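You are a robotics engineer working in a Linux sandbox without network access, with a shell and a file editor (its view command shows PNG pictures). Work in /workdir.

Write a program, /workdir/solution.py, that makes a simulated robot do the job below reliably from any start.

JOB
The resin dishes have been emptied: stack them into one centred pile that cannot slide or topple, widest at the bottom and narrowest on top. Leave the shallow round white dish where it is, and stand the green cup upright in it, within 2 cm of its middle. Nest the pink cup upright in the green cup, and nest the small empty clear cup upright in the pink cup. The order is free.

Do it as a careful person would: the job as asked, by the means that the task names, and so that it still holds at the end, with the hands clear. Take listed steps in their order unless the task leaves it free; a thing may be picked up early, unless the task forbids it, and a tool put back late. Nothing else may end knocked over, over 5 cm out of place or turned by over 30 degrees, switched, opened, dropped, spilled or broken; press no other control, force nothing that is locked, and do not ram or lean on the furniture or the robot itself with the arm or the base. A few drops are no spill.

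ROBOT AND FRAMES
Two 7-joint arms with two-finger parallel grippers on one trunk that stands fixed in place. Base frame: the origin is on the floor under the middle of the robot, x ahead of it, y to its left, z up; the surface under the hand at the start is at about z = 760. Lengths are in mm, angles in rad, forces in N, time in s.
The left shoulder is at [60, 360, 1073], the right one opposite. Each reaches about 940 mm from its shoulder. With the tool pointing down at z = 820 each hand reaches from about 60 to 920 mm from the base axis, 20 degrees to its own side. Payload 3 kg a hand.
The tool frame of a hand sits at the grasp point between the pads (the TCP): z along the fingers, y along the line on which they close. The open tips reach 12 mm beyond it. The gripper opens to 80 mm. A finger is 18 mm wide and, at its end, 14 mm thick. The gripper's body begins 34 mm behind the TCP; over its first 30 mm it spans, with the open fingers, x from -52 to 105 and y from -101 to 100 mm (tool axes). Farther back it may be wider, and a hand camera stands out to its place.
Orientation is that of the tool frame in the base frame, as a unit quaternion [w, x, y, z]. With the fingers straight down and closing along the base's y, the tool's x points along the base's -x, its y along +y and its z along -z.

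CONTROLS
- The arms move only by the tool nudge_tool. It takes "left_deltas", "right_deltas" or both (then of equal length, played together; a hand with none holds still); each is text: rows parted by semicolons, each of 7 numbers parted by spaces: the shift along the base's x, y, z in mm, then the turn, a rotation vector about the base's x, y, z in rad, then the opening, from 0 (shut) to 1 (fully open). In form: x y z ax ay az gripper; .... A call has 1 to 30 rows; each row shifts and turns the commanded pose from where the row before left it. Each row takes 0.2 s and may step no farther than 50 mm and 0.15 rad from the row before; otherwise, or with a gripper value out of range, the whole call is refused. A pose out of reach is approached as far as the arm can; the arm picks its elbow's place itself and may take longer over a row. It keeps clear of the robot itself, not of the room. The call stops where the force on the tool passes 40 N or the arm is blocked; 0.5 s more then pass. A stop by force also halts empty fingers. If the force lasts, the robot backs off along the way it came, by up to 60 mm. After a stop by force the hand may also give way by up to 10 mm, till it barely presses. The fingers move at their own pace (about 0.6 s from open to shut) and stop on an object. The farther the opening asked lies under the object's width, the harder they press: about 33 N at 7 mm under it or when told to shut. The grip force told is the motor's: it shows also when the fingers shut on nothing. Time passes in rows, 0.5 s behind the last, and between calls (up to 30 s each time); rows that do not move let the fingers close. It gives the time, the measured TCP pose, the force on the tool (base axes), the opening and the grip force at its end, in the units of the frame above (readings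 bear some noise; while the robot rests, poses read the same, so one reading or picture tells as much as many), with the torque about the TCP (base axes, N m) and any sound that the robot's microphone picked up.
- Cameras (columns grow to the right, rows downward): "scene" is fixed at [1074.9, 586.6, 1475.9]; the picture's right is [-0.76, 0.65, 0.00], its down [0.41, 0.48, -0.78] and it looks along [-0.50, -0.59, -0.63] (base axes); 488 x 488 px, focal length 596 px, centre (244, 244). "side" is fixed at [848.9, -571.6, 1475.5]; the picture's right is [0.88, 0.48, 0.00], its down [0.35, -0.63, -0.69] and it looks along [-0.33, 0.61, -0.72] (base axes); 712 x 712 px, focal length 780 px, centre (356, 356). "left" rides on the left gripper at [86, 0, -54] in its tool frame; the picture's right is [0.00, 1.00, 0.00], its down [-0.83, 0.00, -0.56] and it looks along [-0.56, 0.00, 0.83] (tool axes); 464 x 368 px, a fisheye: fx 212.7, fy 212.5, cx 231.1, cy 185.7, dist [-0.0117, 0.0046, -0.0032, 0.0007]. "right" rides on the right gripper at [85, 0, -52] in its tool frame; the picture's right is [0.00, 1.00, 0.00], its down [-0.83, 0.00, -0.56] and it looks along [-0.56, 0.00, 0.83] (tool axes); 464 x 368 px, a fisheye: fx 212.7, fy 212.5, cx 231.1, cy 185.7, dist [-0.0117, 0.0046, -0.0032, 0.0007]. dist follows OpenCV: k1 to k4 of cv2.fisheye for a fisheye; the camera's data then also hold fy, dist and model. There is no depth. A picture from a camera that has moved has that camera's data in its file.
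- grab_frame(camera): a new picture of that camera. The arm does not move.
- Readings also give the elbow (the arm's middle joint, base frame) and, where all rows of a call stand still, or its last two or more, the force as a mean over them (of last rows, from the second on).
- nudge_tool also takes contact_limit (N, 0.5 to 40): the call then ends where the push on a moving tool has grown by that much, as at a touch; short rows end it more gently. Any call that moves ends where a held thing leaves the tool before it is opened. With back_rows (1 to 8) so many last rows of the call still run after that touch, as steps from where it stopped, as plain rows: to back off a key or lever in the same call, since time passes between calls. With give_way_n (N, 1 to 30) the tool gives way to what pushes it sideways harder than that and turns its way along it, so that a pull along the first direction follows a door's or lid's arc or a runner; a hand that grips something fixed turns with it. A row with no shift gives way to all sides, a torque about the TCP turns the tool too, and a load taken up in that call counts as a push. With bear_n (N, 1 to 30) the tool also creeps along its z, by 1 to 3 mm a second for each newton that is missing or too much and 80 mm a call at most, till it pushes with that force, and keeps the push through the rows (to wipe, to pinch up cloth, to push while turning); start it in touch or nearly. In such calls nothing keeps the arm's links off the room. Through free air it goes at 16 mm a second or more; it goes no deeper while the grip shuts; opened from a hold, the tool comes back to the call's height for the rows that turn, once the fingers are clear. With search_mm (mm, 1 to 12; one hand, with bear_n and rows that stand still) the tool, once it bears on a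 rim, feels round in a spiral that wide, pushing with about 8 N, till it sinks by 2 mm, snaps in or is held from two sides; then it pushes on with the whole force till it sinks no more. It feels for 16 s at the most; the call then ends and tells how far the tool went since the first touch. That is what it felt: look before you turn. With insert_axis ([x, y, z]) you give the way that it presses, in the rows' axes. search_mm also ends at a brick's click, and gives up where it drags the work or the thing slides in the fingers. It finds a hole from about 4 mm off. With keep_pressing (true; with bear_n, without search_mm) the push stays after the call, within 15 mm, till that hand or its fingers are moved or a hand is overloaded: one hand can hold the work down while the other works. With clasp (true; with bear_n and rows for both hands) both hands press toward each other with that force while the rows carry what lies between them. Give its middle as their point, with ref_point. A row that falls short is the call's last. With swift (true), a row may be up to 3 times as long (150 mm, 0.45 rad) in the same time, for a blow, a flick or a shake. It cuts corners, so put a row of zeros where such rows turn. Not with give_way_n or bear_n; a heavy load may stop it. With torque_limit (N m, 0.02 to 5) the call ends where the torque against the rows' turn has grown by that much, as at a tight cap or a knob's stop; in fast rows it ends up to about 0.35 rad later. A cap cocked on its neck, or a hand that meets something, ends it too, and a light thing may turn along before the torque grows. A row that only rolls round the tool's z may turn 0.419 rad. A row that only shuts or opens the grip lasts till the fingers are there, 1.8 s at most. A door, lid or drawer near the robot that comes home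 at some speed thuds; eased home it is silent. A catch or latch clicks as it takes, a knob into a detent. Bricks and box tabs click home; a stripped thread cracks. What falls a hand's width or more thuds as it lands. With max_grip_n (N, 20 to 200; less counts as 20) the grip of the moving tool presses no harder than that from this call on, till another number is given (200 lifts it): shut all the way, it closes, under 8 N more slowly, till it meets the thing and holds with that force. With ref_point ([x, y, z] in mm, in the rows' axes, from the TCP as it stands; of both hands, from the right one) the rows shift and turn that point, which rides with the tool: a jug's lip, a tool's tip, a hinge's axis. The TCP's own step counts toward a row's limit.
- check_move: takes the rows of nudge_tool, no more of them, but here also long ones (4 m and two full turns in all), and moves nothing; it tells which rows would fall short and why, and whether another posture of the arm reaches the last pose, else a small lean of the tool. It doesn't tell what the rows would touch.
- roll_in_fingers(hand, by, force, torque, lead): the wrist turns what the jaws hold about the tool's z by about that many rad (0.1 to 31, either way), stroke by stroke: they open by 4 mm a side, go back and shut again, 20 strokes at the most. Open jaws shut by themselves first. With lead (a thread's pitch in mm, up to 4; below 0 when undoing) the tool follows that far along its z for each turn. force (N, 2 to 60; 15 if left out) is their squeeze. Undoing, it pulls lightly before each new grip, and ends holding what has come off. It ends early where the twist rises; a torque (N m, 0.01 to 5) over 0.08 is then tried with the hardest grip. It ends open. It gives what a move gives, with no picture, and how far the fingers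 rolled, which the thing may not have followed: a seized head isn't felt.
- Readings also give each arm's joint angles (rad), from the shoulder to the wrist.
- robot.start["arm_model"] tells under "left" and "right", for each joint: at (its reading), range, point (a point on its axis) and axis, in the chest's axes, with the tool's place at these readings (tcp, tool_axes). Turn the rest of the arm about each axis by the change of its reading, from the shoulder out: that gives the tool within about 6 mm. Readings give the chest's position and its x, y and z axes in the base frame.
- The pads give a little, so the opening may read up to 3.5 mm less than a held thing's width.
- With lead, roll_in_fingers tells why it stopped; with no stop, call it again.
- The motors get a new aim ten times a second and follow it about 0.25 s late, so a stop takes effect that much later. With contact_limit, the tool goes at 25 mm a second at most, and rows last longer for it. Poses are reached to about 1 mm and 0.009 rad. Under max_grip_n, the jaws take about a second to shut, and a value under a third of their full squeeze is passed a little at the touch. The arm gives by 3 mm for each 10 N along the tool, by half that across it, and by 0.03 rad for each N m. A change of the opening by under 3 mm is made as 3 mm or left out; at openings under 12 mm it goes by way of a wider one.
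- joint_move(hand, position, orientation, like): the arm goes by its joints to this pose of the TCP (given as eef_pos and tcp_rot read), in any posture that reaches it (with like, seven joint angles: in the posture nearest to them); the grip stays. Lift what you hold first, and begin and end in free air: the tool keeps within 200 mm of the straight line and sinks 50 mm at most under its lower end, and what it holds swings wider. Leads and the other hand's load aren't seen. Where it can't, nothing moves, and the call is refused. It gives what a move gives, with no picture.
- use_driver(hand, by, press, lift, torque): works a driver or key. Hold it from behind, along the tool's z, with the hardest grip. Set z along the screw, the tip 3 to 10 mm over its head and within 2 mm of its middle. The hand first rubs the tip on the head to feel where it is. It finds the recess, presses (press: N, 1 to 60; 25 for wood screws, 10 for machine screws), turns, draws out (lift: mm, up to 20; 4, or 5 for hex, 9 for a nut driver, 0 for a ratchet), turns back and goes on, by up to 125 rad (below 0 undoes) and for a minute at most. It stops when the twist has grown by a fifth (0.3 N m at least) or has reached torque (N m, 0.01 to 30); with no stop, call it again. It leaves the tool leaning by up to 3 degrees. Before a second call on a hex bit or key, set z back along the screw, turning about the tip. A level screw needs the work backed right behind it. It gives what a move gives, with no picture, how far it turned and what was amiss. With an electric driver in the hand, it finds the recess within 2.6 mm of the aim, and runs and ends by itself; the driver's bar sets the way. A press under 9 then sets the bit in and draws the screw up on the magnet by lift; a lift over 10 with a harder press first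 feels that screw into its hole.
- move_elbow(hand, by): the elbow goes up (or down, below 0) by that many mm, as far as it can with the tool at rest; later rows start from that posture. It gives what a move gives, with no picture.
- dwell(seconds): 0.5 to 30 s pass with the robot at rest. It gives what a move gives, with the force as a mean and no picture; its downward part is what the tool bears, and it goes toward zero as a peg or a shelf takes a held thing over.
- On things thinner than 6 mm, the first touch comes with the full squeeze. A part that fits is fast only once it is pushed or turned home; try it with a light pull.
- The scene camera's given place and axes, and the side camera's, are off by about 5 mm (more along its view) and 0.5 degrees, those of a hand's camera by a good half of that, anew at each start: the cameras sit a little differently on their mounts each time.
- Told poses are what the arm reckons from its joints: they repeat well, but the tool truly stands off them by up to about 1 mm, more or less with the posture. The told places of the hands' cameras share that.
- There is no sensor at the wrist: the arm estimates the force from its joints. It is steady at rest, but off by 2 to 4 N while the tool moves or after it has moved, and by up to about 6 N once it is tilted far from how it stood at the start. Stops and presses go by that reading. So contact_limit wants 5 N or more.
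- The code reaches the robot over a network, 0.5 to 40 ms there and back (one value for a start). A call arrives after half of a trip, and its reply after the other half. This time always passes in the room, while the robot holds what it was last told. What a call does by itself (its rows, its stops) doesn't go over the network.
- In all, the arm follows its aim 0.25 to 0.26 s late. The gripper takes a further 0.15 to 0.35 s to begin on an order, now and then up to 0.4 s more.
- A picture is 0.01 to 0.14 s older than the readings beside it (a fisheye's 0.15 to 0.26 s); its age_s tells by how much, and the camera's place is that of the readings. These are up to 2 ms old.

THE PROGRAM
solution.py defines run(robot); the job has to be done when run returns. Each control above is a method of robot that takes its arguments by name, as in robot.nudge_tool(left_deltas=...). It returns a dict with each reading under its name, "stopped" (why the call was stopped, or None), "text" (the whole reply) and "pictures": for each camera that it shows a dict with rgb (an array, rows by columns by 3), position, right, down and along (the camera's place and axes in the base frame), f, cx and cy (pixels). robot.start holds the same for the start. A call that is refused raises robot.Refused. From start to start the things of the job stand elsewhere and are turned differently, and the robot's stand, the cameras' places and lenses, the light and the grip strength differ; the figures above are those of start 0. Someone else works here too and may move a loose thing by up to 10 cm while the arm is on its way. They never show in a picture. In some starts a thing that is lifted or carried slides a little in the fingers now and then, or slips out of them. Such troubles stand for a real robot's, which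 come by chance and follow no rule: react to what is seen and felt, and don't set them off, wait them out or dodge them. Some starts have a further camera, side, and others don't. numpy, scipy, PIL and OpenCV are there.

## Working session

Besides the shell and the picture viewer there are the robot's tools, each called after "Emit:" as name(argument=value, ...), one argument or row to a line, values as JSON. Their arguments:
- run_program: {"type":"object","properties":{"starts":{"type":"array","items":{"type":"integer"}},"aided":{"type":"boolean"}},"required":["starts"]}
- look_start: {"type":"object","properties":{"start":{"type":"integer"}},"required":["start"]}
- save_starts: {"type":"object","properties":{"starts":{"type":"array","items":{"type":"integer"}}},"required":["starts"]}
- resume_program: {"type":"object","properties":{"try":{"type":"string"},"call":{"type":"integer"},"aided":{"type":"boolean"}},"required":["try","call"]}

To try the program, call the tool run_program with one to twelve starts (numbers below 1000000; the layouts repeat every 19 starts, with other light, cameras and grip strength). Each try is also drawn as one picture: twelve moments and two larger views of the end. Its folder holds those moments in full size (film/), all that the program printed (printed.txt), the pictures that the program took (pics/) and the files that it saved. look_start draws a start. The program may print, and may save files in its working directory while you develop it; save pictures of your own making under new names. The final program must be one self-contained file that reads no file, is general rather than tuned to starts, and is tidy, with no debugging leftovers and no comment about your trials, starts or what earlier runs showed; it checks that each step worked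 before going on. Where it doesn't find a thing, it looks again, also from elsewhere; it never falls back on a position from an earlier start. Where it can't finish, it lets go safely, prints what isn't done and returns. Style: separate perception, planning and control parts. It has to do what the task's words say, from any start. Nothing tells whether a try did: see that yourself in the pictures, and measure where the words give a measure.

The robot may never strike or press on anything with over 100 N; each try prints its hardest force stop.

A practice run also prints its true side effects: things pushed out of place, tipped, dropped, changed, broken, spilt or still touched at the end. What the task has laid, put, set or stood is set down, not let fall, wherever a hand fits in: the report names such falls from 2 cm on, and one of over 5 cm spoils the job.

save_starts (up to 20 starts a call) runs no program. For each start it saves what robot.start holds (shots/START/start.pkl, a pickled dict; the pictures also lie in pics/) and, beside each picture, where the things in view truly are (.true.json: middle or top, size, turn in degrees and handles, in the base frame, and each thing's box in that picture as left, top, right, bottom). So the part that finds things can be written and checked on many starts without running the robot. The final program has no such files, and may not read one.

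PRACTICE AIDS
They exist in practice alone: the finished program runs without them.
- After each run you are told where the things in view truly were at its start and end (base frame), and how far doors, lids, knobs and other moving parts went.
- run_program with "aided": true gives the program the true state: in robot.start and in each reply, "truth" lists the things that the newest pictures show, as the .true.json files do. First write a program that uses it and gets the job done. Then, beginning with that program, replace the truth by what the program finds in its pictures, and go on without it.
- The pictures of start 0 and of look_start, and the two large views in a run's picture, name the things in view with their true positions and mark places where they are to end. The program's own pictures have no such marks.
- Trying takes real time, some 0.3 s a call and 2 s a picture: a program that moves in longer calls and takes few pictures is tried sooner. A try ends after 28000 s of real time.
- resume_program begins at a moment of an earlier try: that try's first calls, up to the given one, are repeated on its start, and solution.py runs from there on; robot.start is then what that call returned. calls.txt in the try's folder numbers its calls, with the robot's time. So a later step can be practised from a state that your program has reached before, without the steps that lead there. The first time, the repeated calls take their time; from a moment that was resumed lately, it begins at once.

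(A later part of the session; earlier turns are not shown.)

View /tmp/m.png

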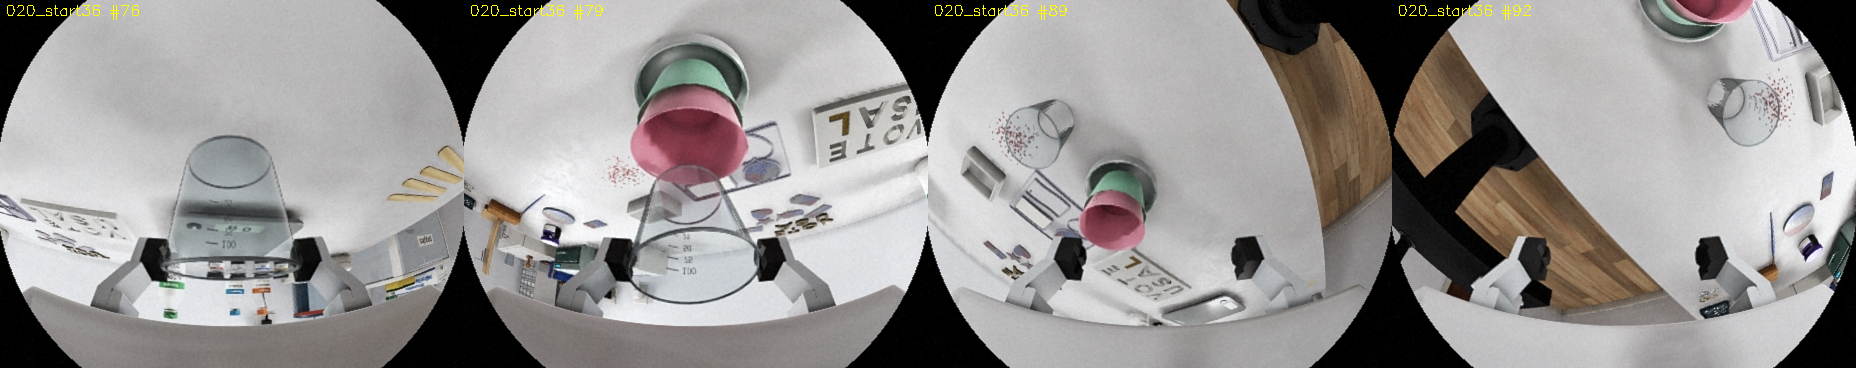

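```bash
cd /workdir; wc -l src/*.py; cat build.sh; cat src/a_things.py src/b_perception.py
```

```text
  191 src/a_things.py
  335 src/b_perception.py
  241 src/c_planning.py
  133 src/d_control.py
  280 src/e_job.py
 1180 total
#!/bin/bash
cd /workdir; cat src/*.py > solution.py
if [ "$1" = dev ]; then cat $2 dev/logwrap.py >> solution.py; fi
python3 -m py_compile solution.py && wc -l solution.py
"""Stack the resin dishes: green cup in the white dish, pink cup in the green, clear cup in the pink.

Parts: the things and their geometry, perception (outlines fitted to the hand cameras' pictures),
planning (grips, routes and viewpoints), control (arm moves) and the job that ties them together.
Lengths are in mm, angles in rad, forces in N, all in the robot's base frame.
"""
import copy
import itertools
from dataclasses import dataclass, replace

import cv2
import numpy as np
from scipy.spatial.transform import Rotation

# ======================================================================================
# Things and geometry
# ======================================================================================

TABLE_Z = 760.0
UP = np.array([0.0, 0.0, 1.0])
WORK_AREA = np.array([[400.0, -640.0], [920.0, 640.0]])


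@dataclass(frozen=True)
class Shape:
    """A round vessel with a straight wall."""

    name: str
    foot_radius: float
    rim_radius: float
    height: float
    seat: float = 0.0  # how far its foot is over the table in the finished pile
    sunk: float = 0.0  # how much of its height is then inside the vessel below
    grip_depth: float = 0.0  # how far under its rim the TCP takes it
    squeeze: float = 0.0  # how far under its width the fingers are sent
    hue: float | None = None  # None for white or clear
    clear: bool = False
    soft: bool = False

    def radius(self, height):
        return self.foot_radius + self.taper * height

    @property
    def taper(self):
        return (self.rim_radius - self.foot_radius) / self.height

    @property
    def lying_tilt(self):
        return np.pi / 2 - np.arctan(self.taper)

    def extent(self, tilt, above_centre=0.0):
        """How far the vessel, at this tilt, reaches down from a point on its axis."""
        across, along = np.abs(np.sin(tilt)), np.cos(tilt)
        return np.maximum(self.foot_radius * across + (above_centre + self.height / 2) * along,
                          self.rim_radius * across + (above_centre - self.height / 2) * along)


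DISH = Shape("white dish", 50, 50, 17)
DISH_LIP_RADIUS, DISH_FLOOR_RADIUS, DISH_FLOOR = 47.0, 45.5, 4.0
GREEN = Shape("green cup", 29, 37, 55, seat=4, sunk=13, grip_depth=8, squeeze=13, hue=np.radians(150), soft=True)
PINK = Shape("pink cup", 29, 37, 55, seat=28, sunk=31, grip_depth=7, squeeze=13, hue=np.radians(-20), soft=True)
CLEAR = Shape("clear cup", 25.5, 33.5, 65, seat=34, sunk=49, grip_depth=3, squeeze=7, clear=True)
PILE = (DISH, GREEN, PINK, CLEAR)
BELOW = dict(zip(PILE[1:], PILE))


@dataclass(frozen=True, eq=False)
class Thing:
    """A vessel at a place. The axis runs from foot to rim; the score tells how well it was seen."""

    shape: Shape
    centre: np.ndarray
    axis: np.ndarray
    score: float = 0.0

    @classmethod
    def standing(cls, shape, xy, raised=0.0):
        return cls(shape, np.r_[xy, TABLE_Z + raised + shape.height / 2], UP)

    @classmethod
    def lying(cls, shape, xy, heading):
        return cls(shape, np.r_[xy, TABLE_Z + shape.extent(shape.lying_tilt)], direction(heading, shape.lying_tilt))

    @property
    def xy(self):
        return self.centre[:2]

    @property
    def tilt(self):
        return np.arccos(np.clip(self.axis[2], -1, 1))

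    @property
    def foot(self):
        return self.centre - self.axis * self.shape.height / 2

    @property
    def raised(self):
        return self.foot[2] > TABLE_Z + 1

    @property
    def rim(self):
        return self._placed(ring(self.shape.rim_radius - 0.5, self.shape.height, 36))

    @property
    def top(self):
        return self.hull()[:, 2].max()

    @property
    def spread(self):
        """The radius of the patch of table that it covers."""
        return distance(self.hull()[:, :2], self.xy).max()

    def holds(self, cup):
        """Whether the cup stands upright, centred and all the way down in this vessel."""
        rise = cup.foot[2] - self.foot[2] - (cup.shape.seat - self.shape.seat)
        return distance(cup.xy, self.xy) < 8 and abs(rise) < 7 and max(cup.tilt, self.tilt) < 0.12

    def hull(self, margin=0.0):
        """Points round the foot, the waist and the rim."""
        shape = self.shape
        return self._placed(np.vstack([ring(shape.radius(h) + margin, h, 16)
                                       for h in (-margin, shape.height / 2, shape.height + margin)]))

    def _placed(self, points):
        return self.foot + points @ frames_along(self.axis[None])[0].T


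@dataclass(frozen=True, eq=False)
class Pose:
    """A pose of the TCP, or with leading dimensions many of them."""

    position: np.ndarray
    rotation: np.ndarray

    @property
    def yaw(self):
        """The heading of the side of the hand that faces away from its camera."""
        return np.arctan2(-self.rotation[..., 0, 1], self.rotation[..., 1, 1])

    def shifted(self, by):
        return Pose(self.position + by, self.rotation)

    def at_height(self, z):
        return self.shifted((z - self.position[..., 2:]) * UP)

    def to_base(self, points):
        return self.position[..., None, :] + points @ np.swapaxes(self.rotation, -1, -2)

    def to_tool(self, points):
        return (points - self.position[..., None, :]) @ self.rotation

    def gap(self, other):
        """How far apart two poses are, a turn counted as the way of a point 150 mm out."""
        turn = Rotation.from_matrix(self.rotation @ other.rotation.T).magnitude()
        return distance(self.position, other.position) + 150 * turn


def ring(radius, height, count):
    angles = np.linspace(0, 2 * np.pi, count + 1)
    return np.stack([radius * np.cos(angles), radius * np.sin(angles), np.full(count + 1, height)], -1)


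def direction(heading, tilt):
    """Unit vectors that lean from the vertical by tilt, toward heading."""
    heading, tilt = np.broadcast_arrays(heading, tilt)
    return np.stack([np.sin(tilt) * np.cos(heading), np.sin(tilt) * np.sin(heading), np.cos(tilt)], -1)


def frames_along(axes):
    """For each axis, a rotation whose z is that axis and whose y is level."""
    heading = np.arctan2(axes[:, 1], axes[:, 0])
    y = direction(heading + np.pi / 2, np.pi / 2)
    return np.stack([np.cross(y, axes), y, axes], -1)


def wrapped(angle):
    return (angle + np.pi) % (2 * np.pi) - np.pi


def unit(vectors):
    return vectors / np.linalg.norm(vectors, axis=-1, keepdims=True)


def grid(*ranges):
    return np.stack(np.meshgrid(*ranges, indexing="ij"), -1).reshape(-1, len(ranges))


def distance(a, b):
    return np.linalg.norm(np.subtract(a, b), axis=-1)


# ======================================================================================
# Perception
# ======================================================================================

PAD_CENTRE = np.array([2.2, 44.0, 1.9])  # middle of what the camera sees of an open finger's pad, tool frame
SEEN = 0.36  # the score from which an outline counts as seen
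GLIMPSED = 0.3  # the score that will do for a half hidden thing at its known place
CERTAIN, CERTAIN_IF_PALE = 0.47, 0.4  # the scores from which no other explanation is sought
UNSEEN = 0.2  # what the hidden part of an outline scores


def blur(image, sigma):
    return cv2.GaussianBlur(image, (0, 0), sigma)


def sample(image, pixels):
    return cv2.remap(image, pixels.astype(np.float32), None, cv2.INTER_LINEAR)


class Fisheye:
    """The geometry of one picture of a hand camera."""

    def __init__(self, picture, shift=0.0):
        self.eye = np.asarray(picture["position"], float) + shift
        self.axes = np.array([picture["right"], picture["down"], picture["along"]], float)
        self.focal = np.array([picture["f"], picture["fy"]])
        self.middle = np.array([picture["cx"], picture["cy"]])
        self.distortion = np.r_[picture["dist"][::-1], 1.0]

    def project(self, points):
        local = (points - self.eye) @ self.axes.T
        radius = np.hypot(local[..., 0], local[..., 1]) + 1e-9
        angle = np.arctan2(radius, local[..., 2])
        scale = angle * np.polyval(self.distortion, angle ** 2) / radius
        return self.middle + self.focal * local[..., :2] * scale[..., None]

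    def ray(self, pixel):
        flat = (pixel - self.middle) / self.focal
        angle = radius = np.linalg.norm(flat)
        for _ in range(5):
            angle = radius / np.polyval(self.distortion, angle ** 2)
        return np.r_[np.sin(angle) * flat / radius, np.cos(angle)] @ self.axes


class Mount:
    """Finds how far a hand camera sits off its told place, from where it sees the open black pads."""

    def __init__(self):
        self.brightness = []
        self.shift = np.zeros(3)

    def update(self, picture, pose):
        grey = picture["rgb"].mean(2)
        self.brightness = self.brightness[-7:] + [grey / np.percentile(grey, 75)]
        dark = (np.percentile(self.brightness, 80, axis=0) < 0.35).astype(np.uint8)
        _, _, stats, blobs = cv2.connectedComponentsWithStats(cv2.morphologyEx(dark, cv2.MORPH_OPEN, np.ones((3, 3))))
        blobs = blobs[(stats[:, cv2.CC_STAT_AREA] > 400) & (stats[:, cv2.CC_STAT_AREA] < 2000)]
        if len(blobs) < 2:
            return
        lens = Fisheye(picture)
        pads = pose.to_base(PAD_CENTRE * [[1, 1, 1], [1, -1, 1]])
        rays = [lens.ray(blobs[np.argmin(distance(blobs, lens.project(pad)))]) for pad in pads]
        across = [np.eye(3) - np.outer(ray, ray) for ray in rays]
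        eye = np.linalg.lstsq(np.vstack(across), np.r_[across[0] @ pads[0], across[1] @ pads[1]], rcond=None)[0]
        if distance(eye, lens.eye) < 16:
            self.shift = (eye - lens.eye) @ pose.rotation


class View:
    """A picture made ready for fitting: edge directions, colours, and which pixels show the scene."""

    def __init__(self, picture, shift, pose, width):
        self.pose, self.width = pose, width
        self.lens = Fisheye(picture, pose.rotation @ shift)
        rgb = picture["rgb"].astype(np.float32)
        rows, columns = np.indices(rgb.shape[:2])
        self.free = (distance(np.dstack([columns, rows]), self.lens.middle) < picture["cx"] - 6).astype(np.float32)
        self._cover_gripper()
        grey, free = rgb.mean(2), self.free > 0
        white = np.median(rgb[free & (grey >= np.median(grey[free]))], axis=0)
        red, green, blue = np.moveaxis(rgb / white, 2, 0)
        self.light = (red + green + blue) / 3
        chroma = np.dstack([red - (green + blue) / 2, 0.866 * (green - blue)])
        self.colour = chroma / (self.light[..., None] + 0.15)
        self.edges = self._edge_field(np.dstack([self.light, 1.5 * chroma]))
        self.wide_edges = blur(self.edges, 2.0)

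    def _cover(self, points):
        cv2.fillConvexPoly(self.free, cv2.convexHull(self.lens.project(points).round().astype(np.int32)), 0)

    def _cover_gripper(self):
        half = self.width / 2
        tip = [(x, half + y, z) for x in (-10, 10) for y in (-1, 15) for z in (13, -11)]
        link = [(x, half + y, z) for x in (-11, 11) for y, z in ((2, -10), (15, -2), (28, -22), (28, -40), (8, -40))]
        for part, side in itertools.product((tip, link), (-1, 1)):
            self._cover(self.pose.to_base(np.array(part) * [1, side, 1]))
        body = self.lens.project(self.pose.to_base(np.linspace((24, -110, -33), (24, 110, -33), 23)))
        height, width = self.free.shape
        corners = [(width, body[-1, 1]), (width, height), (0, height), (0, body[0, 1])]
        cv2.fillPoly(self.free, [np.vstack([body, corners]).round().astype(np.int32)], 0)

    def _edge_field(self, channels):
        """Per pixel (cos 2a, sin 2a) of the normal of a step or thin line, weighed against its surroundings."""
        channels = blur(channels, 0.8)
        gx, gy = (cv2.Sobel(channels, cv2.CV_32F, *order) / 8 for order in ((1, 0), (0, 1)))
        xx, xy, yy = (cv2.Sobel(channels[..., 0], cv2.CV_32F, *order) / 4 for order in ((2, 0), (1, 1), (0, 2)))
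        jxx = (gx * gx).sum(2) + xx * xx + xy * xy
        jyy = (gy * gy).sum(2) + yy * yy + xy * xy
        jxy = (gx * gy).sum(2) + xy * (xx + yy)
        energy = jxx + jyy
        noise = 4 * np.median(energy[self.free > 0]) + 0.004 ** 2
        return np.dstack([jxx - jyy, 2 * jxy]) / (energy + blur(energy, 3.0) + noise)[..., None]

    def paint(self, shape):
        """Per pixel, from 0 to 1: whether it has the shape's colour."""
        if shape.hue is None:
            return np.clip(2 - np.linalg.norm(self.colour, axis=2) / 0.08, 0, 1)
        along = self.colour @ np.float32([np.cos(shape.hue), np.sin(shape.hue)])
        across = self.colour @ np.float32([-np.sin(shape.hue), np.cos(shape.hue)])
        return np.clip((along - 1.5 * np.abs(across) - 0.02) / 0.06, 0, 1)

    def shows_bare_table(self, spots, radius):
        """For each spot, whether the table round it is in sight and has nothing on it."""
        disc = np.vstack([ring(r, TABLE_Z, int(r)) for r in np.arange(4, radius, 5)])
        plain = (np.linalg.norm(self.edges, axis=2) < 0.4) & (self.paint(DISH) > 0.5) & (self.light > 0.5)
        pixels = self.lens.project(np.pad(spots, ((0, 0), (0, 1)))[:, None] + disc)
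        return sample(plain * self.free, pixels).mean(1) > 0.985

    def without(self, things, rims_only=False):
        """The same view with these things, or just their rims, left out of account."""
        view = copy.copy(self)
        view.free = self.free.copy()
        for thing in things:
            points = thing.hull(margin=2.0)
            if ((points - self.lens.eye) @ self.lens.axes[2]).min() < 0:
                continue
            if rims_only:
                cv2.polylines(view.free, [self.lens.project(thing.rim).round().astype(np.int32)], True, 0, 5)
            else:
                view._cover(points)
        return view


def outline(shape, eyes, sunk):
    """The edges of a vessel seen from each eye (in the vessel's frame), as (polyline, segments in sight)."""
    def circle(radius, height):
        return ring(radius, height, 36)[None]

    spokes = ring(1, 0, 72)[1::2, :2]
    facing = (eyes[:, :2] @ spokes.T > shape.radius(eyes[:, 2:])) | shape.clear
    if shape is DISH:
        share = ((shape.height - DISH_FLOOR) / (eyes[:, 2] - DISH_FLOOR))[:, None, None]
        at_rim = spokes * DISH_FLOOR_RADIUS * (1 - share) + eyes[:, None, :2] * share
        floor_shows = np.linalg.norm(at_rim, axis=2) < DISH_LIP_RADIUS - 1
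        return [(circle(DISH_FLOOR_RADIUS, DISH_FLOOR), floor_shows),
                (circle(DISH_LIP_RADIUS, shape.height), np.where(floor_shows, 0.3, 1.0)),
                (circle(shape.foot_radius, 0), 0.5 * facing)]
    parts = [(circle(shape.rim_radius, shape.height), facing | (eyes[:, 2:] > shape.height))]
    if not sunk:
        parts.append((circle(shape.foot_radius, 0), facing | (eyes[:, 2:] < 0)))
    ratio = shape.radius(eyes[:, 2:]) / (np.linalg.norm(eyes[:, :2], axis=1, keepdims=True) + 1e-9)
    heights = np.linspace(sunk, shape.height, 7)
    for side in (-1, 1):
        angle = np.arctan2(eyes[:, 1:2], eyes[:, :1]) + side * np.arccos(np.clip(ratio, -1, 1))
        line = np.cos(angle) * shape.radius(heights), np.sin(angle) * shape.radius(heights), heights
        parts.append((np.stack(np.broadcast_arrays(*line), -1), np.abs(ratio) < 1))
    return parts


class Matcher:
    """Scores poses of one vessel by how well their outline and colour agree with some views."""

    def __init__(self, views, shape, sunk=0.0, squash=np.eye(3)):
        self.shape, self.sunk, self.squash = shape, sunk, squash
        self.maps = [(view.lens, np.dstack([view.edges, view.free]), np.dstack([view.wide_edges, view.free]),
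                      np.dstack([view.paint(shape), view.free])) for view in views]
        self.probes = np.vstack([ring(0.8 * shape.radius(h), h, 8)[:-1]
                                 for h in (shape.height, (shape.height + sunk) / 2)])

    def __call__(self, centres, axes, wide=False):
        return np.concatenate([self._score(centres[i:i + 2000], axes[i:i + 2000], wide)
                               for i in range(0, len(centres), 2000)])

    def _score(self, centres, axes, wide):
        feet = centres - axes * self.shape.height / 2
        to_base = (self.squash @ frames_along(axes)).transpose(0, 2, 1)
        to_vessel = np.linalg.inv(to_base)
        total, weight = np.zeros((2, len(centres)))
        for lens, sharp_edges, wide_edges, paint in self.maps:
            eyes = ((lens.eye - feet)[:, None] @ to_vessel)[:, 0]
            agreement, shown, whole = np.zeros((3, len(centres)))
            for points, in_sight in outline(self.shape, eyes, self.sunk):
                pixels = lens.project(feet[:, None] + points @ to_base)
                du, dv = np.moveaxis(np.diff(pixels, axis=1), 2, 0)
                length = np.hypot(du, dv) + 1e-9
                found = sample(wide_edges if wide else sharp_edges, (pixels[:, 1:] + pixels[:, :-1]) / 2)
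                cos2, sin2, free = np.moveaxis(found, 2, 0)
                agreement += (in_sight * free * (cos2 * (dv * dv - du * du) - 2 * sin2 * du * dv) / length).sum(1)
                shown += (in_sight * free * length).sum(1)
                whole += (in_sight * length).sum(1)
            score = (agreement + (0.1 if wide else UNSEEN) * (whole - shown)) / whole
            if not (self.shape.clear and self.sunk):
                value, free = np.moveaxis(sample(paint, lens.project(feet[:, None] + self.probes @ to_base)), 2, 0)
                score *= np.clip(((value * free).sum(1) + 0.3) / (free.sum(1) + 1) / 0.6, 0, 1)
            total += shown * score
            weight += shown
        return total / (weight + 1)


def best_fit(matcher, pose_of, candidates, spread, keep=12, cost=0.0):
    """The best pose of a family. pose_of turns rows of parameters into centres and axes. The best of the
    candidates, which lie about spread apart, are improved by ever smaller random steps. cost is what a
    unit of each parameter takes off the score."""
    def merit(rows, wide=False):
        return matcher(*pose_of(rows), wide) - (np.abs(rows) * cost).sum(1)

    ranked, seeds = candidates[np.argsort(-merit(candidates, wide=True))[:40 * keep]], []
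    while len(ranked) and len(seeds) < keep:
        seeds.append(ranked[0])
        ranked = ranked[(np.abs(ranked - ranked[0]) > 1.5 * np.asarray(spread)).any(1)]
    seeds, size, random = np.array(seeds), len(spread), np.random.default_rng(0)
    for scale in np.geomspace(0.7, 0.02, 4 * size + 2):
        steps = np.vstack([np.zeros(size), random.normal(size=(12 * size, size)) * spread * scale])
        trials = seeds[:, None] + steps
        merits = merit(trials.reshape(-1, size)).reshape(len(seeds), -1)
        seeds, merits = trials[np.arange(len(seeds)), merits.argmax(1)], merits.max(1)
        seeds = seeds[merits >= merits.max() - 0.4 * scale]
    centres, axes = pose_of(seeds[[merit(seeds).argmax()]])
    return Thing(matcher.shape, centres[0], axes[0], matcher(centres, axes)[0])


def around(xy, reach):
    return np.array([xy - reach, xy + reach])


def fit_standing(views, shape, area, seated=False):
    """The vessel upright within the area: on the table, or at its height in the pile."""
    def pose_of(rows):
        return np.c_[rows, np.full(len(rows), z)], np.tile(UP, (len(rows), 1))

    z = TABLE_Z + shape.height / 2 + (shape.seat if seated else 0)
    matcher = Matcher(views, shape, shape.sunk if seated else 0)
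    return best_fit(matcher, pose_of, grid(*(np.arange(*span, 3.0) for span in area.T)), (3, 3))


def fit_lying(views, shape, area):
    """The cup on its side on the table, within the area."""
    def pose_of(rows):
        return np.c_[rows[:, :2], np.full(len(rows), z)], direction(rows[:, 2], shape.lying_tilt)

    z = TABLE_Z + shape.extent(shape.lying_tilt)
    candidates = grid(*(np.arange(*span, 6.0) for span in area.T), np.arange(24) * np.pi / 12)
    return best_fit(Matcher(views, shape), pose_of, candidates, (6, 6, np.pi / 12), keep=24)


def fit_askew(views, shape, area, support):
    """The cup at any angle: on the table within the area, or caught on the pile that the support tops."""
    random, count = np.random.default_rng(0), 300000
    places = np.c_[random.uniform(*area, (count, 2)), np.full(count, TABLE_Z)]
    if support:
        low, high = np.c_[around(support.xy, 70), [TABLE_Z, support.top]]
        places = np.vstack([places, random.uniform(low, high, (count, 3))])
    axes = unit(random.normal(size=places.shape))
    candidates = np.c_[places + np.outer(shape.extent(np.arccos(axes[:, 2])), UP), axes]
    return best_fit(Matcher(views, shape), lambda rows: (rows[:, :3], unit(rows[:, 3:])), candidates,
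                    (6, 6, 6, 0.2, 0.2, 0.2), keep=60)


def fit_held(view, expected):
    """The cup between the fingers, near where it is expected: it may have slid, or swung about the pads."""
    def pose_of(rows):
        swing = Rotation.from_rotvec(rows[:, 3:] * closing)
        centres = tool.position + swing.apply(expected.centre - tool.position) + rows[:, :3] @ tool.rotation.T
        return centres, swing.apply(expected.axis)

    shape, tool, closing = expected.shape, view.pose, view.pose.rotation[:, 1]
    by_rim = (tool.position - expected.centre) @ expected.axis > 0
    dent = max(0.0, 1 - (view.width - 1) / (2 * shape.rim_radius)) if shape.soft and by_rim else 0.0
    matcher = Matcher([view], shape, squash=np.eye(3) - dent * np.outer(closing, closing))
    candidates = grid(np.arange(-12, 13, 2.0), [0.0], np.arange(-8, 15, 2.0), np.arange(-10, 11) * 0.07)
    return best_fit(matcher, pose_of, candidates, (2, 1, 2, 0.07), cost=(0.004, 0.004, 0.002, 0.15))


def apart_from(views, shape, others, rims_only=False):
    """The views in which to seek a vessel: one with no colour of its own must not borrow the others' edges."""
    return views if shape.hue else [view.without(others, rims_only) for view in views]


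def refit(views, cup, others):
    """The cup close to the pose that it was last seen in, or None if it isn't there."""
    def pose_of(rows):
        return cup.centre + rows[:, :3], unit(cup.axis + rows[:, 3:])

    views = apart_from(views, cup.shape, others, rims_only=True)
    if cup.tilt == 0:
        seen = fit_standing(views, cup.shape, around(cup.xy, 12), seated=cup.raised)
    else:
        seen = best_fit(Matcher(views, cup.shape), pose_of, np.zeros((1, 6)), (3, 3, 3, 0.05, 0.05, 0.05),
                        cost=(0.005, 0.005, 0.015, 0.4, 0.4, 0.4))
    return seen if seen.score > GLIMPSED and distance(seen.centre, cup.centre) < 15 else None


def locate(views, shape, area, known, hasty=False):
    """The vessel within the area, however it stands or lies, or None. known has the other vessels.
    The likelier ways to stand are tried first, till one is certain or, if hasty, till one is seen.
    The more poses a fit could choose from, the more is taken off its score."""
    def fits():
        standing = fit_standing(on_table, shape, area)
        if not support or distance(standing.xy, support.xy) > support.spread:
            yield standing, 0.0
        if shape is DISH:
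            if GREEN in known:
                yield fit_standing(on_table, shape, around(known[GREEN].xy, 12)), GLIMPSED - SEEN
            return
        if support:
            seated = fit_standing(in_pile, shape, around(support.xy, 20), seated=True)
            yield seated, GLIMPSED - SEEN if shape.clear and support.holds(seated) else 0.0
        yield fit_lying(on_table, shape, area), 0.025
        askew = fit_askew(in_pile, shape, area, support)
        yield askew, 0.03 if support and distance(askew.xy, support.xy) < 100 else 0.08

    others = [thing for thing in known.values() if thing.shape is not shape]
    on_table, in_pile = (apart_from(views, shape, others, rims_only) for rims_only in (False, True))
    support = known.get(BELOW.get(shape))
    if support and not np.all((area[0] - 60 < support.xy) & (support.xy < area[1] + 60)):
        support = None
    best, best_merit = None, SEEN
    for thing, doubt in fits():
        if thing.score - doubt > best_merit:
            best, best_merit = thing, thing.score - doubt
        if best_merit > (SEEN if hasty else CERTAIN if shape.hue else CERTAIN_IF_PALE):
            break
    return best
```

```bash
cd /workdir; cat src/c_planning.py src/d_control.py
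```

```text
# ======================================================================================
# Planning
# ======================================================================================

HEADROOM = 174.0  # the empty hand travels this high over the table, which clears even a cup perched on the pile
CARRY_GAP = 28.0  # a carried cup clears the table, and the flat things on it, by this much
PASS_GAP = 10.0  # and other vessels by this much
PALM_ROOM = 30.0  # how far behind the TCP a held cup may reach
RELEASE_GAP = 2.0  # a cup is let go this far over its place, so that the hand never presses on the pile
CAMERA_OUT = 86.0  # from the TCP along the tool's x
FINGERS_DOWN = np.diag([-1.0, 1.0, -1.0])
HAND_BOXES = np.array([[(-52, -101, -200), (110, 101, -34)],  # body and camera, tool frame
                       [(-10, 40, -34), (10, 66, 12)],  # open fingers
                       [(-10, -66, -34), (10, -40, 12)]], float)
HAND_CORNERS = np.vstack([grid(*box.T) for box in HAND_BOXES])
YAWS = np.linspace(-np.pi, np.pi, 36, endpoint=False)
PILE_PITCHES = (0.0, 0.17, 0.3, 0.42)  # leaning the hand outward lengthens its reach
ALL_PITCHES = np.linspace(-np.pi, np.pi, 36, endpoint=False)
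TIPPED = 0.6  # a cup that leans more than this is stood on the table before it goes into the pile


def turn(axis, angle):
    return Rotation.from_rotvec(np.multiply.outer(angle, axis)).as_matrix()


def upright_pose(xy, z, yaw=0.0):
    return Pose(np.r_[xy, z], turn(UP, yaw) @ FINGERS_DOWN)


@dataclass(frozen=True, eq=False)
class Grip:
    """How a cup sits between the fingers, which close across its axis."""

    shape: Shape
    pitch: float  # between the fingers and the cup's axis, about the closing line; 0 is from over the rim
    offset: np.ndarray  # the cup's centre in the tool frame
    opening: float

    @classmethod
    def planned(cls, shape, pitch):
        """The cup is taken near the end that faces the hand, or by its waist if its side does."""
        above_centre = (shape.height / 2 - shape.grip_depth) * np.clip(np.cos(pitch) / 0.45, -1, 1)
        stand_off = max(0, shape.extent(np.pi - pitch, above_centre) - PALM_ROOM)
        offset = above_centre * np.array([np.sin(pitch), 0, np.cos(pitch)]) + [0, 0, stand_off]
        return cls(shape, pitch, offset, 2 * shape.radius(shape.height / 2 + above_centre) - shape.squeeze)

    def as_seen(self, cup, pose):
        """This grip with the cup where a picture shows it. Small swings are within the picture's error."""
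        axis = cup.axis @ pose.rotation
        swing = wrapped(np.arctan2(-axis[0], -axis[2]) - self.pitch)
        return replace(self, pitch=self.pitch + swing * (abs(swing) > 0.03), offset=pose.to_tool(cup.centre[None])[0])

    def cup_at(self, pose):
        axis = -np.array([np.sin(self.pitch), 0, np.cos(self.pitch)])
        return Thing(self.shape, pose.to_base(self.offset[None])[0], pose.rotation @ axis)

    def pose_for(self, cup, yaw):
        """The pose (or, for many yaws, the poses) in which this grip has the cup at that place."""
        x = unit(np.cross(direction(yaw + np.pi / 2, np.pi / 2), cup.axis))
        frame = np.stack(np.broadcast_arrays(x, np.cross(cup.axis, x), cup.axis), -1)
        rotation = frame @ turn([0, -1, 0], self.pitch) @ FINGERS_DOWN
        return Pose(cup.centre - rotation @ self.offset, rotation)


class Reach:
    """What one arm can reach, and how easily."""

    LONGEST = 706.0  # from the shoulder to the wrist
    WRIST_BEHIND, WRIST_ASIDE = 207.0, 88.0  # from the TCP: along the tool, and across it toward the shoulder
    WRIST_RADIUS = 65.0

    def __init__(self, side):
        self.sign = 1 if side == "left" else -1
        self.shoulder = np.array([60.0, 360.0 * self.sign, 1073.0])
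        self.middle_twist = -self.sign * np.pi / 4

    def azimuth(self, position):
        return np.arctan2(position[..., 1] - self.shoulder[1], position[..., 0] - self.shoulder[0])

    def twist(self, pose):
        """The hand's yaw against the arm's direction, counted within the last joint's range."""
        return wrapped(pose.yaw - self.azimuth(pose.position) - self.middle_twist) + self.middle_twist

    def wrist(self, pose):
        fingers = pose.rotation[..., 2]
        flange = pose.position - self.WRIST_BEHIND * fingers
        return flange + self.WRIST_ASIDE * unit(np.cross(np.cross(fingers, self.shoulder - flange), fingers))

    def stretch(self, pose):
        return distance(self.wrist(pose), self.shoulder)

    def clearance(self, pose, things=()):
        """How far the open hand and the wrist stay from the table and the things."""
        wrist = self.wrist(pose)
        gap = np.minimum(pose.to_base(HAND_CORNERS)[..., 2].min(-1), wrist[..., 2] - self.WRIST_RADIUS) - TABLE_Z
        for thing in things:
            points = pose.to_tool(thing.hull())[..., None, :]
            outside = np.maximum(0, np.maximum(HAND_BOXES[:, 0] - points, points - HAND_BOXES[:, 1]))
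            gap = np.minimum(gap, np.linalg.norm(outside, axis=-1).min((-1, -2)))
            gap = np.minimum(gap, distance(wrist, thing.centre) - self.WRIST_RADIUS - thing.shape.height)
        return gap

    def overhead(self, pose):
        """The pose straight over or under this one at which the empty hand travels."""
        return pose.shifted(np.multiply.outer(HEADROOM - self.clearance(pose), UP))

    def effort(self, pose, obstacles):
        """A cost of coming down to the pose: infinite where that can't be done."""
        stretch = np.maximum(self.stretch(pose), self.stretch(self.overhead(pose)))
        twist, gap = self.twist(pose), self.clearance(pose, obstacles)
        lean, roll = np.arccos(np.clip(-pose.rotation[..., 2, 2], -1, 1)), np.abs(pose.rotation[..., 2, 1])
        cost = np.abs(twist) + np.maximum(0, stretch - 670) / 20 + np.maximum(0, 30 - gap) / 5 + 3 * lean + 10 * roll
        within_joints = (stretch < self.LONGEST) & (np.abs(twist - self.middle_twist) < 2.65)
        return np.where(within_joints & (gap > 2) & (lean < 1.2) & (roll < 0.3), cost, np.inf)

    def best_yaw(self, grip, cup, obstacles):
        efforts = self.effort(grip.pose_for(cup, YAWS), obstacles)
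        return YAWS[efforts.argmin()], efforts.min()

    def viewpoint(self, xy, short, aside):
        """An upright pose with the camera so far short of and beside the spot. Where the arm is too short for
        that, the hand swings its camera outward and, if need be, is drawn in toward the shoulder."""
        outward = self.azimuth(xy)
        eye = np.r_[xy, TABLE_Z] + turn(UP, outward) @ [-short, aside, 0]
        for swing in (0.0, 0.5, 1.0, 1.5):
            pose = upright_pose(eye[:2], eye[2], outward - np.sign(aside) * swing)
            pose = self.overhead(pose.shifted(-CAMERA_OUT * pose.rotation[:, 0]))
            excess = max(0, self.stretch(pose) - self.LONGEST + 15)
            if excess < 25:
                break
        return pose.shifted(-excess * direction(outward, np.pi / 2))

    def steps(self, poses, step, angle=0.12):
        """Evenly spaced poses from the first pose through the others. The hand turns the way its wrist can."""
        result = []
        for start, end in itertools.pairwise(poses):
            first, last = (self.azimuth(pose.position) + self.twist(pose) for pose in (start, end))
            lean = turn(UP, -first) @ start.rotation
            change = Rotation.from_matrix(turn(UP, -last) @ end.rotation @ lean.T).as_rotvec()
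            turning = abs(last - first) + np.linalg.norm(change)
            count = max(distance(start.position, end.position) / step, turning / angle)
            for share in np.linspace(0, 1, int(count) + 2)[1:]:
                result.append(Pose(start.position + share * (end.position - start.position),
                                   turn(UP, first + share * (last - first)) @ turn(change, share) @ lean))
        return result


@dataclass(frozen=True, eq=False)
class Transfer:
    """One pick and place."""

    side: str
    grip: Grip
    pick_yaw: float
    goal: Thing
    place_yaw: float
    effort: float


def transfers(cup, goals, pitches, obstacles, reaches):
    """For each arm and pitch, the easiest way to take the cup to one of the goals; the easiest first.
    goals gives for each the effort that follows from it."""
    plans = []
    for (side, reach), pitch in itertools.product(reaches.items(), pitches):
        grip = Grip.planned(cup.shape, pitch)
        pick_yaw, pick_effort = reach.best_yaw(grip, cup, obstacles)
        best = None
        for goal, onward in sorted(goals.items(), key=lambda item: item[1]):
            if pick_effort + onward >= (best.effort if best else np.inf):
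                break
            place_yaw, place_effort = reach.best_yaw(grip, goal, obstacles)
            if pick_effort + place_effort + onward < (best.effort if best else np.inf):
                best = Transfer(side, grip, pick_yaw, goal, place_yaw, pick_effort + place_effort + onward)
        plans += [best] if best else []
    return sorted(plans, key=lambda plan: plan.effort)


def plan_transfers(cup, seat, obstacles, spots, reaches):
    """Ways toward the seat (with no seat: out of the pile), the best first. The cup goes straight there; else
    it is stood on a free spot; else it is laid on one, turned so that it can be stood up from there."""
    def least_effort(start, goal, pitches):
        return min((plan.effort for plan in transfers(start, {goal: 0}, pitches, obstacles, reaches)), default=np.inf)

    if seat and cup.tilt < TIPPED:
        yield from transfers(cup, {seat: 0}, PILE_PITCHES, obstacles, reaches)
    stands = {}
    for spot in spots:
        stand = Thing.standing(cup.shape, spot)
        onward = least_effort(stand, seat, PILE_PITCHES) if seat else 0
        stands[stand] = distance(spot, cup.xy) / 100 + (min(onward, 30) if cup.tilt else onward)
    yield from transfers(cup, stands, ALL_PITCHES, obstacles, reaches)
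    if cup.tilt > TIPPED:
        beds = {}
        for stand, heading in itertools.product(sorted(stands, key=stands.get)[:12:2], YAWS[::4]):
            bed = Thing.lying(cup.shape, stand.xy, heading)
            beds[bed] = stands[stand] + least_effort(bed, stand, ALL_PITCHES[np.abs(ALL_PITCHES) < 1.2])
        yield from transfers(cup, beds, ALL_PITCHES, obstacles, reaches)


def carry_height(reach, pose, grip, obstacles):
    """The lowest height of the TCP at which the hand and its cup clear everything at this place."""
    cup = grip.cup_at(pose)
    beneath = [thing for thing in obstacles if distance(thing.xy, cup.xy) < thing.spread + cup.spread + 15]
    floor = max([TABLE_Z + CARRY_GAP] + [thing.top + PASS_GAP for thing in beneath])
    heights = floor + pose.position[2] - cup.hull()[:, 2].min() + np.arange(0, 120, 5.0)
    close = reach.clearance(pose.at_height(heights[:, None]), obstacles) < 20
    return heights[close].max() + 5 if close.any() else heights[0]


def side_steps(reach, pose, grip, obstacles):
    """Poses in reach round this one, at a height at which the held cup clears all the obstacles."""
    rise = max(thing.top for thing in obstacles) + PASS_GAP - grip.cup_at(pose).foot[2]
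    poses = [pose.shifted(90 * direction(pose.yaw + heading, np.pi / 2) + max(0, rise) * UP)
             for heading in (np.pi / 2, -np.pi / 2, 0, np.pi)]
    return [pose for pose in poses if reach.stretch(pose) < reach.LONGEST]


def carry_route(reach, start, end, grip, obstacles, spots):
    """A way for a held cup to over the end pose: low over the table, round other vessels where that is
    short, else over them."""
    def over(corners):
        poses = [start] + reach.steps(corners, 20)
        places = np.array([pose.position[:2] for pose in poses])
        needed = np.array([carry_height(reach, pose, grip, obstacles) for pose in poses])
        heights = (needed - 1.2 * distance(places[:, None], places)).max(1)
        route = [pose.at_height(z) for pose, z in zip(poses, heights)]
        lengths = distance(places[1:], places[:-1])
        beyond_reach = max(reach.stretch(pose) for pose in route) > reach.LONGEST + 6
        return (lengths * (1 + (heights[1:] - heights.min()) / 15)).sum() + 1e4 * beyond_reach, route

    ends = np.array([start.position[:2], end.position[:2]])
    straight = reach.steps([start, end], 20)
    options = [over([start, end])]
    for spot, (first, second) in zip(spots, distance(spots[:, None], ends)):
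        if first + second < distance(*ends) + 100 and min(first, second) > 60:
            halfway = straight[int(len(straight) * first / (first + second))]
            cost, route = over([start, Pose(np.r_[spot, halfway.position[2]], halfway.rotation), end])
            options.append((cost + 40, route))
    return min(options, key=lambda option: option[0])[1]


# ======================================================================================
# Control
# ======================================================================================

FULL_WIDTH = 80.0
FAST, CARRYING, SLOW = 40.0, 20.0, 8.0  # mm a row


class Setback(Exception):
    """A step did not work; the job looks again and goes on."""


class Arm:
    """Moves one arm, works its fingers and takes its camera's pictures."""

    def __init__(self, robot, side):
        self.robot, self.side = robot, side
        self.reach, self.mount = Reach(side), Mount()
        self.readings = robot.start
        self.opening = FULL_WIDTH
        self.parked = False
        if side in robot.start["pictures"]:
            self.mount.update(robot.start["pictures"][side], self.pose)

    @property
    def pose(self):
        w, x, y, z = self.readings[f"{self.side}_tcp_rot"]
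        position = np.array(self.readings[f"{self.side}_eef_pos"], float)
        return Pose(position, Rotation.from_quat([x, y, z, w]).as_matrix())

    @property
    def width(self):
        return self.readings[f"{self.side}_grip_width"]

    @property
    def grip_force(self):
        return self.readings[f"{self.side}_grip_force"]

    @property
    def holding(self):
        return self.opening < FULL_WIDTH and self.grip_force > 1.5

    def look(self, pads_in_sight=True):
        picture = self.robot.grab_frame(camera=self.side)["pictures"][self.side]
        if pads_in_sight and self.width > FULL_WIDTH - 1:
            self.mount.update(picture, self.pose)
        return View(picture, self.mount.shift, self.pose, self.width)

    def _rows(self, poses):
        rows = [np.r_[end.position - start.position, Rotation.from_matrix(end.rotation @ start.rotation.T).as_rotvec(),
                      self.opening / FULL_WIDTH] for start, end in itertools.pairwise([self.pose] + poses)]
        return {f"{self.side}_deltas": "; ".join(" ".join(f"{value:.4f}" for value in row) for row in rows)}

    def _nudge(self, poses, **options):
        try:
            self.readings = self.robot.nudge_tool(**self._rows(poses), **options)
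        except self.robot.Refused as refusal:
            raise Setback(f"a move was refused ({refusal})") from refusal

    def can_follow(self, corners):
        poses = self.reach.steps([self.pose] + corners, step=200, angle=0.8)
        try:
            return "short" not in self.robot.check_move(**self._rows(poses))["text"]
        except self.robot.Refused:
            return False

    def follow(self, corners, step, **options):
        """Go through the poses. Tells how far from the last the hand ends; raises Setback if it loses a cup."""
        loaded, self.parked = self.holding, False
        ahead = self.reach.steps([self.pose] + corners, step)
        while ahead:
            poses = self.reach.steps([self.pose] + ahead[:24], step + 2, angle=0.14)[:29]
            self._nudge(poses + poses[-1:], **options)
            stopped = self.readings["stopped"]
            if loaded and (stopped or not self.holding):
                self.readings = self.robot.dwell(seconds=1.0)
            if loaded and not self.holding:
                raise Setback("the cup slipped out of the fingers")
            if stopped and "left the tool" not in stopped:
                break
            done = 1 + np.argmin([self.pose.gap(pose) for pose in ahead[:24]]) if stopped else 24
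            ahead = ahead[done:]
        return self.pose.gap(corners[-1])

    def go(self, corners, step=FAST):
        if self.follow(corners, step) > 8:
            raise Setback(f"the {self.side} arm did not get where it was sent")

    def settle(self, pose):
        """Take out what a longer move has left of an error."""
        for _ in range(2):
            if self.pose.gap(pose) > 1.0:
                self.go([pose], SLOW)

    def way_to(self, pose):
        """The way for the empty hand: up, across at a safe height, and down."""
        return [max(end, self.reach.overhead(end), key=lambda p: p.position[2]) for end in (self.pose, pose)] + [pose]

    def travel(self, pose):
        corners = self.way_to(pose)
        self.go([end for start, end in itertools.pairwise([self.pose] + corners) if start.gap(end) > 1] or [pose])

    def set_fingers(self, opening):
        self.opening = opening
        self._nudge([self.pose] * 2, max_grip_n=20)

    def take_hold(self, opening):
        """Close on a cup and wait till its wall has given and the grip is steady. Tells whether it is held."""
        self.set_fingers(opening)
        grips = []
        while len(grips) < 3 or len(grips) < 10 and np.ptp(grips[-3:], axis=0).max() > 2:
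            self.readings = self.robot.dwell(seconds=0.5)
            grips.append((2 * self.width, self.grip_force))
        return self.holding

    def lower(self, pose):
        """Go gently down to the pose, or till something is met. Tells how far from it the hand ends."""
        self.settle(pose.at_height(self.pose.position[2]))
        return self.follow([pose], SLOW, contact_limit=12)

    def let_go(self):
        """Open the fingers and draw them straight up, past the rim."""
        if self.opening < FULL_WIDTH:
            self.set_fingers(FULL_WIDTH)
        if self.reach.clearance(self.pose) < HEADROOM - 40:
            self.follow([self.pose.shifted(40 * UP)], CARRYING)

    def park(self):
        if not self.parked:
            self.travel(upright_pose([480, 480 * self.reach.sign], TABLE_Z + 260))
            self.parked = True
```

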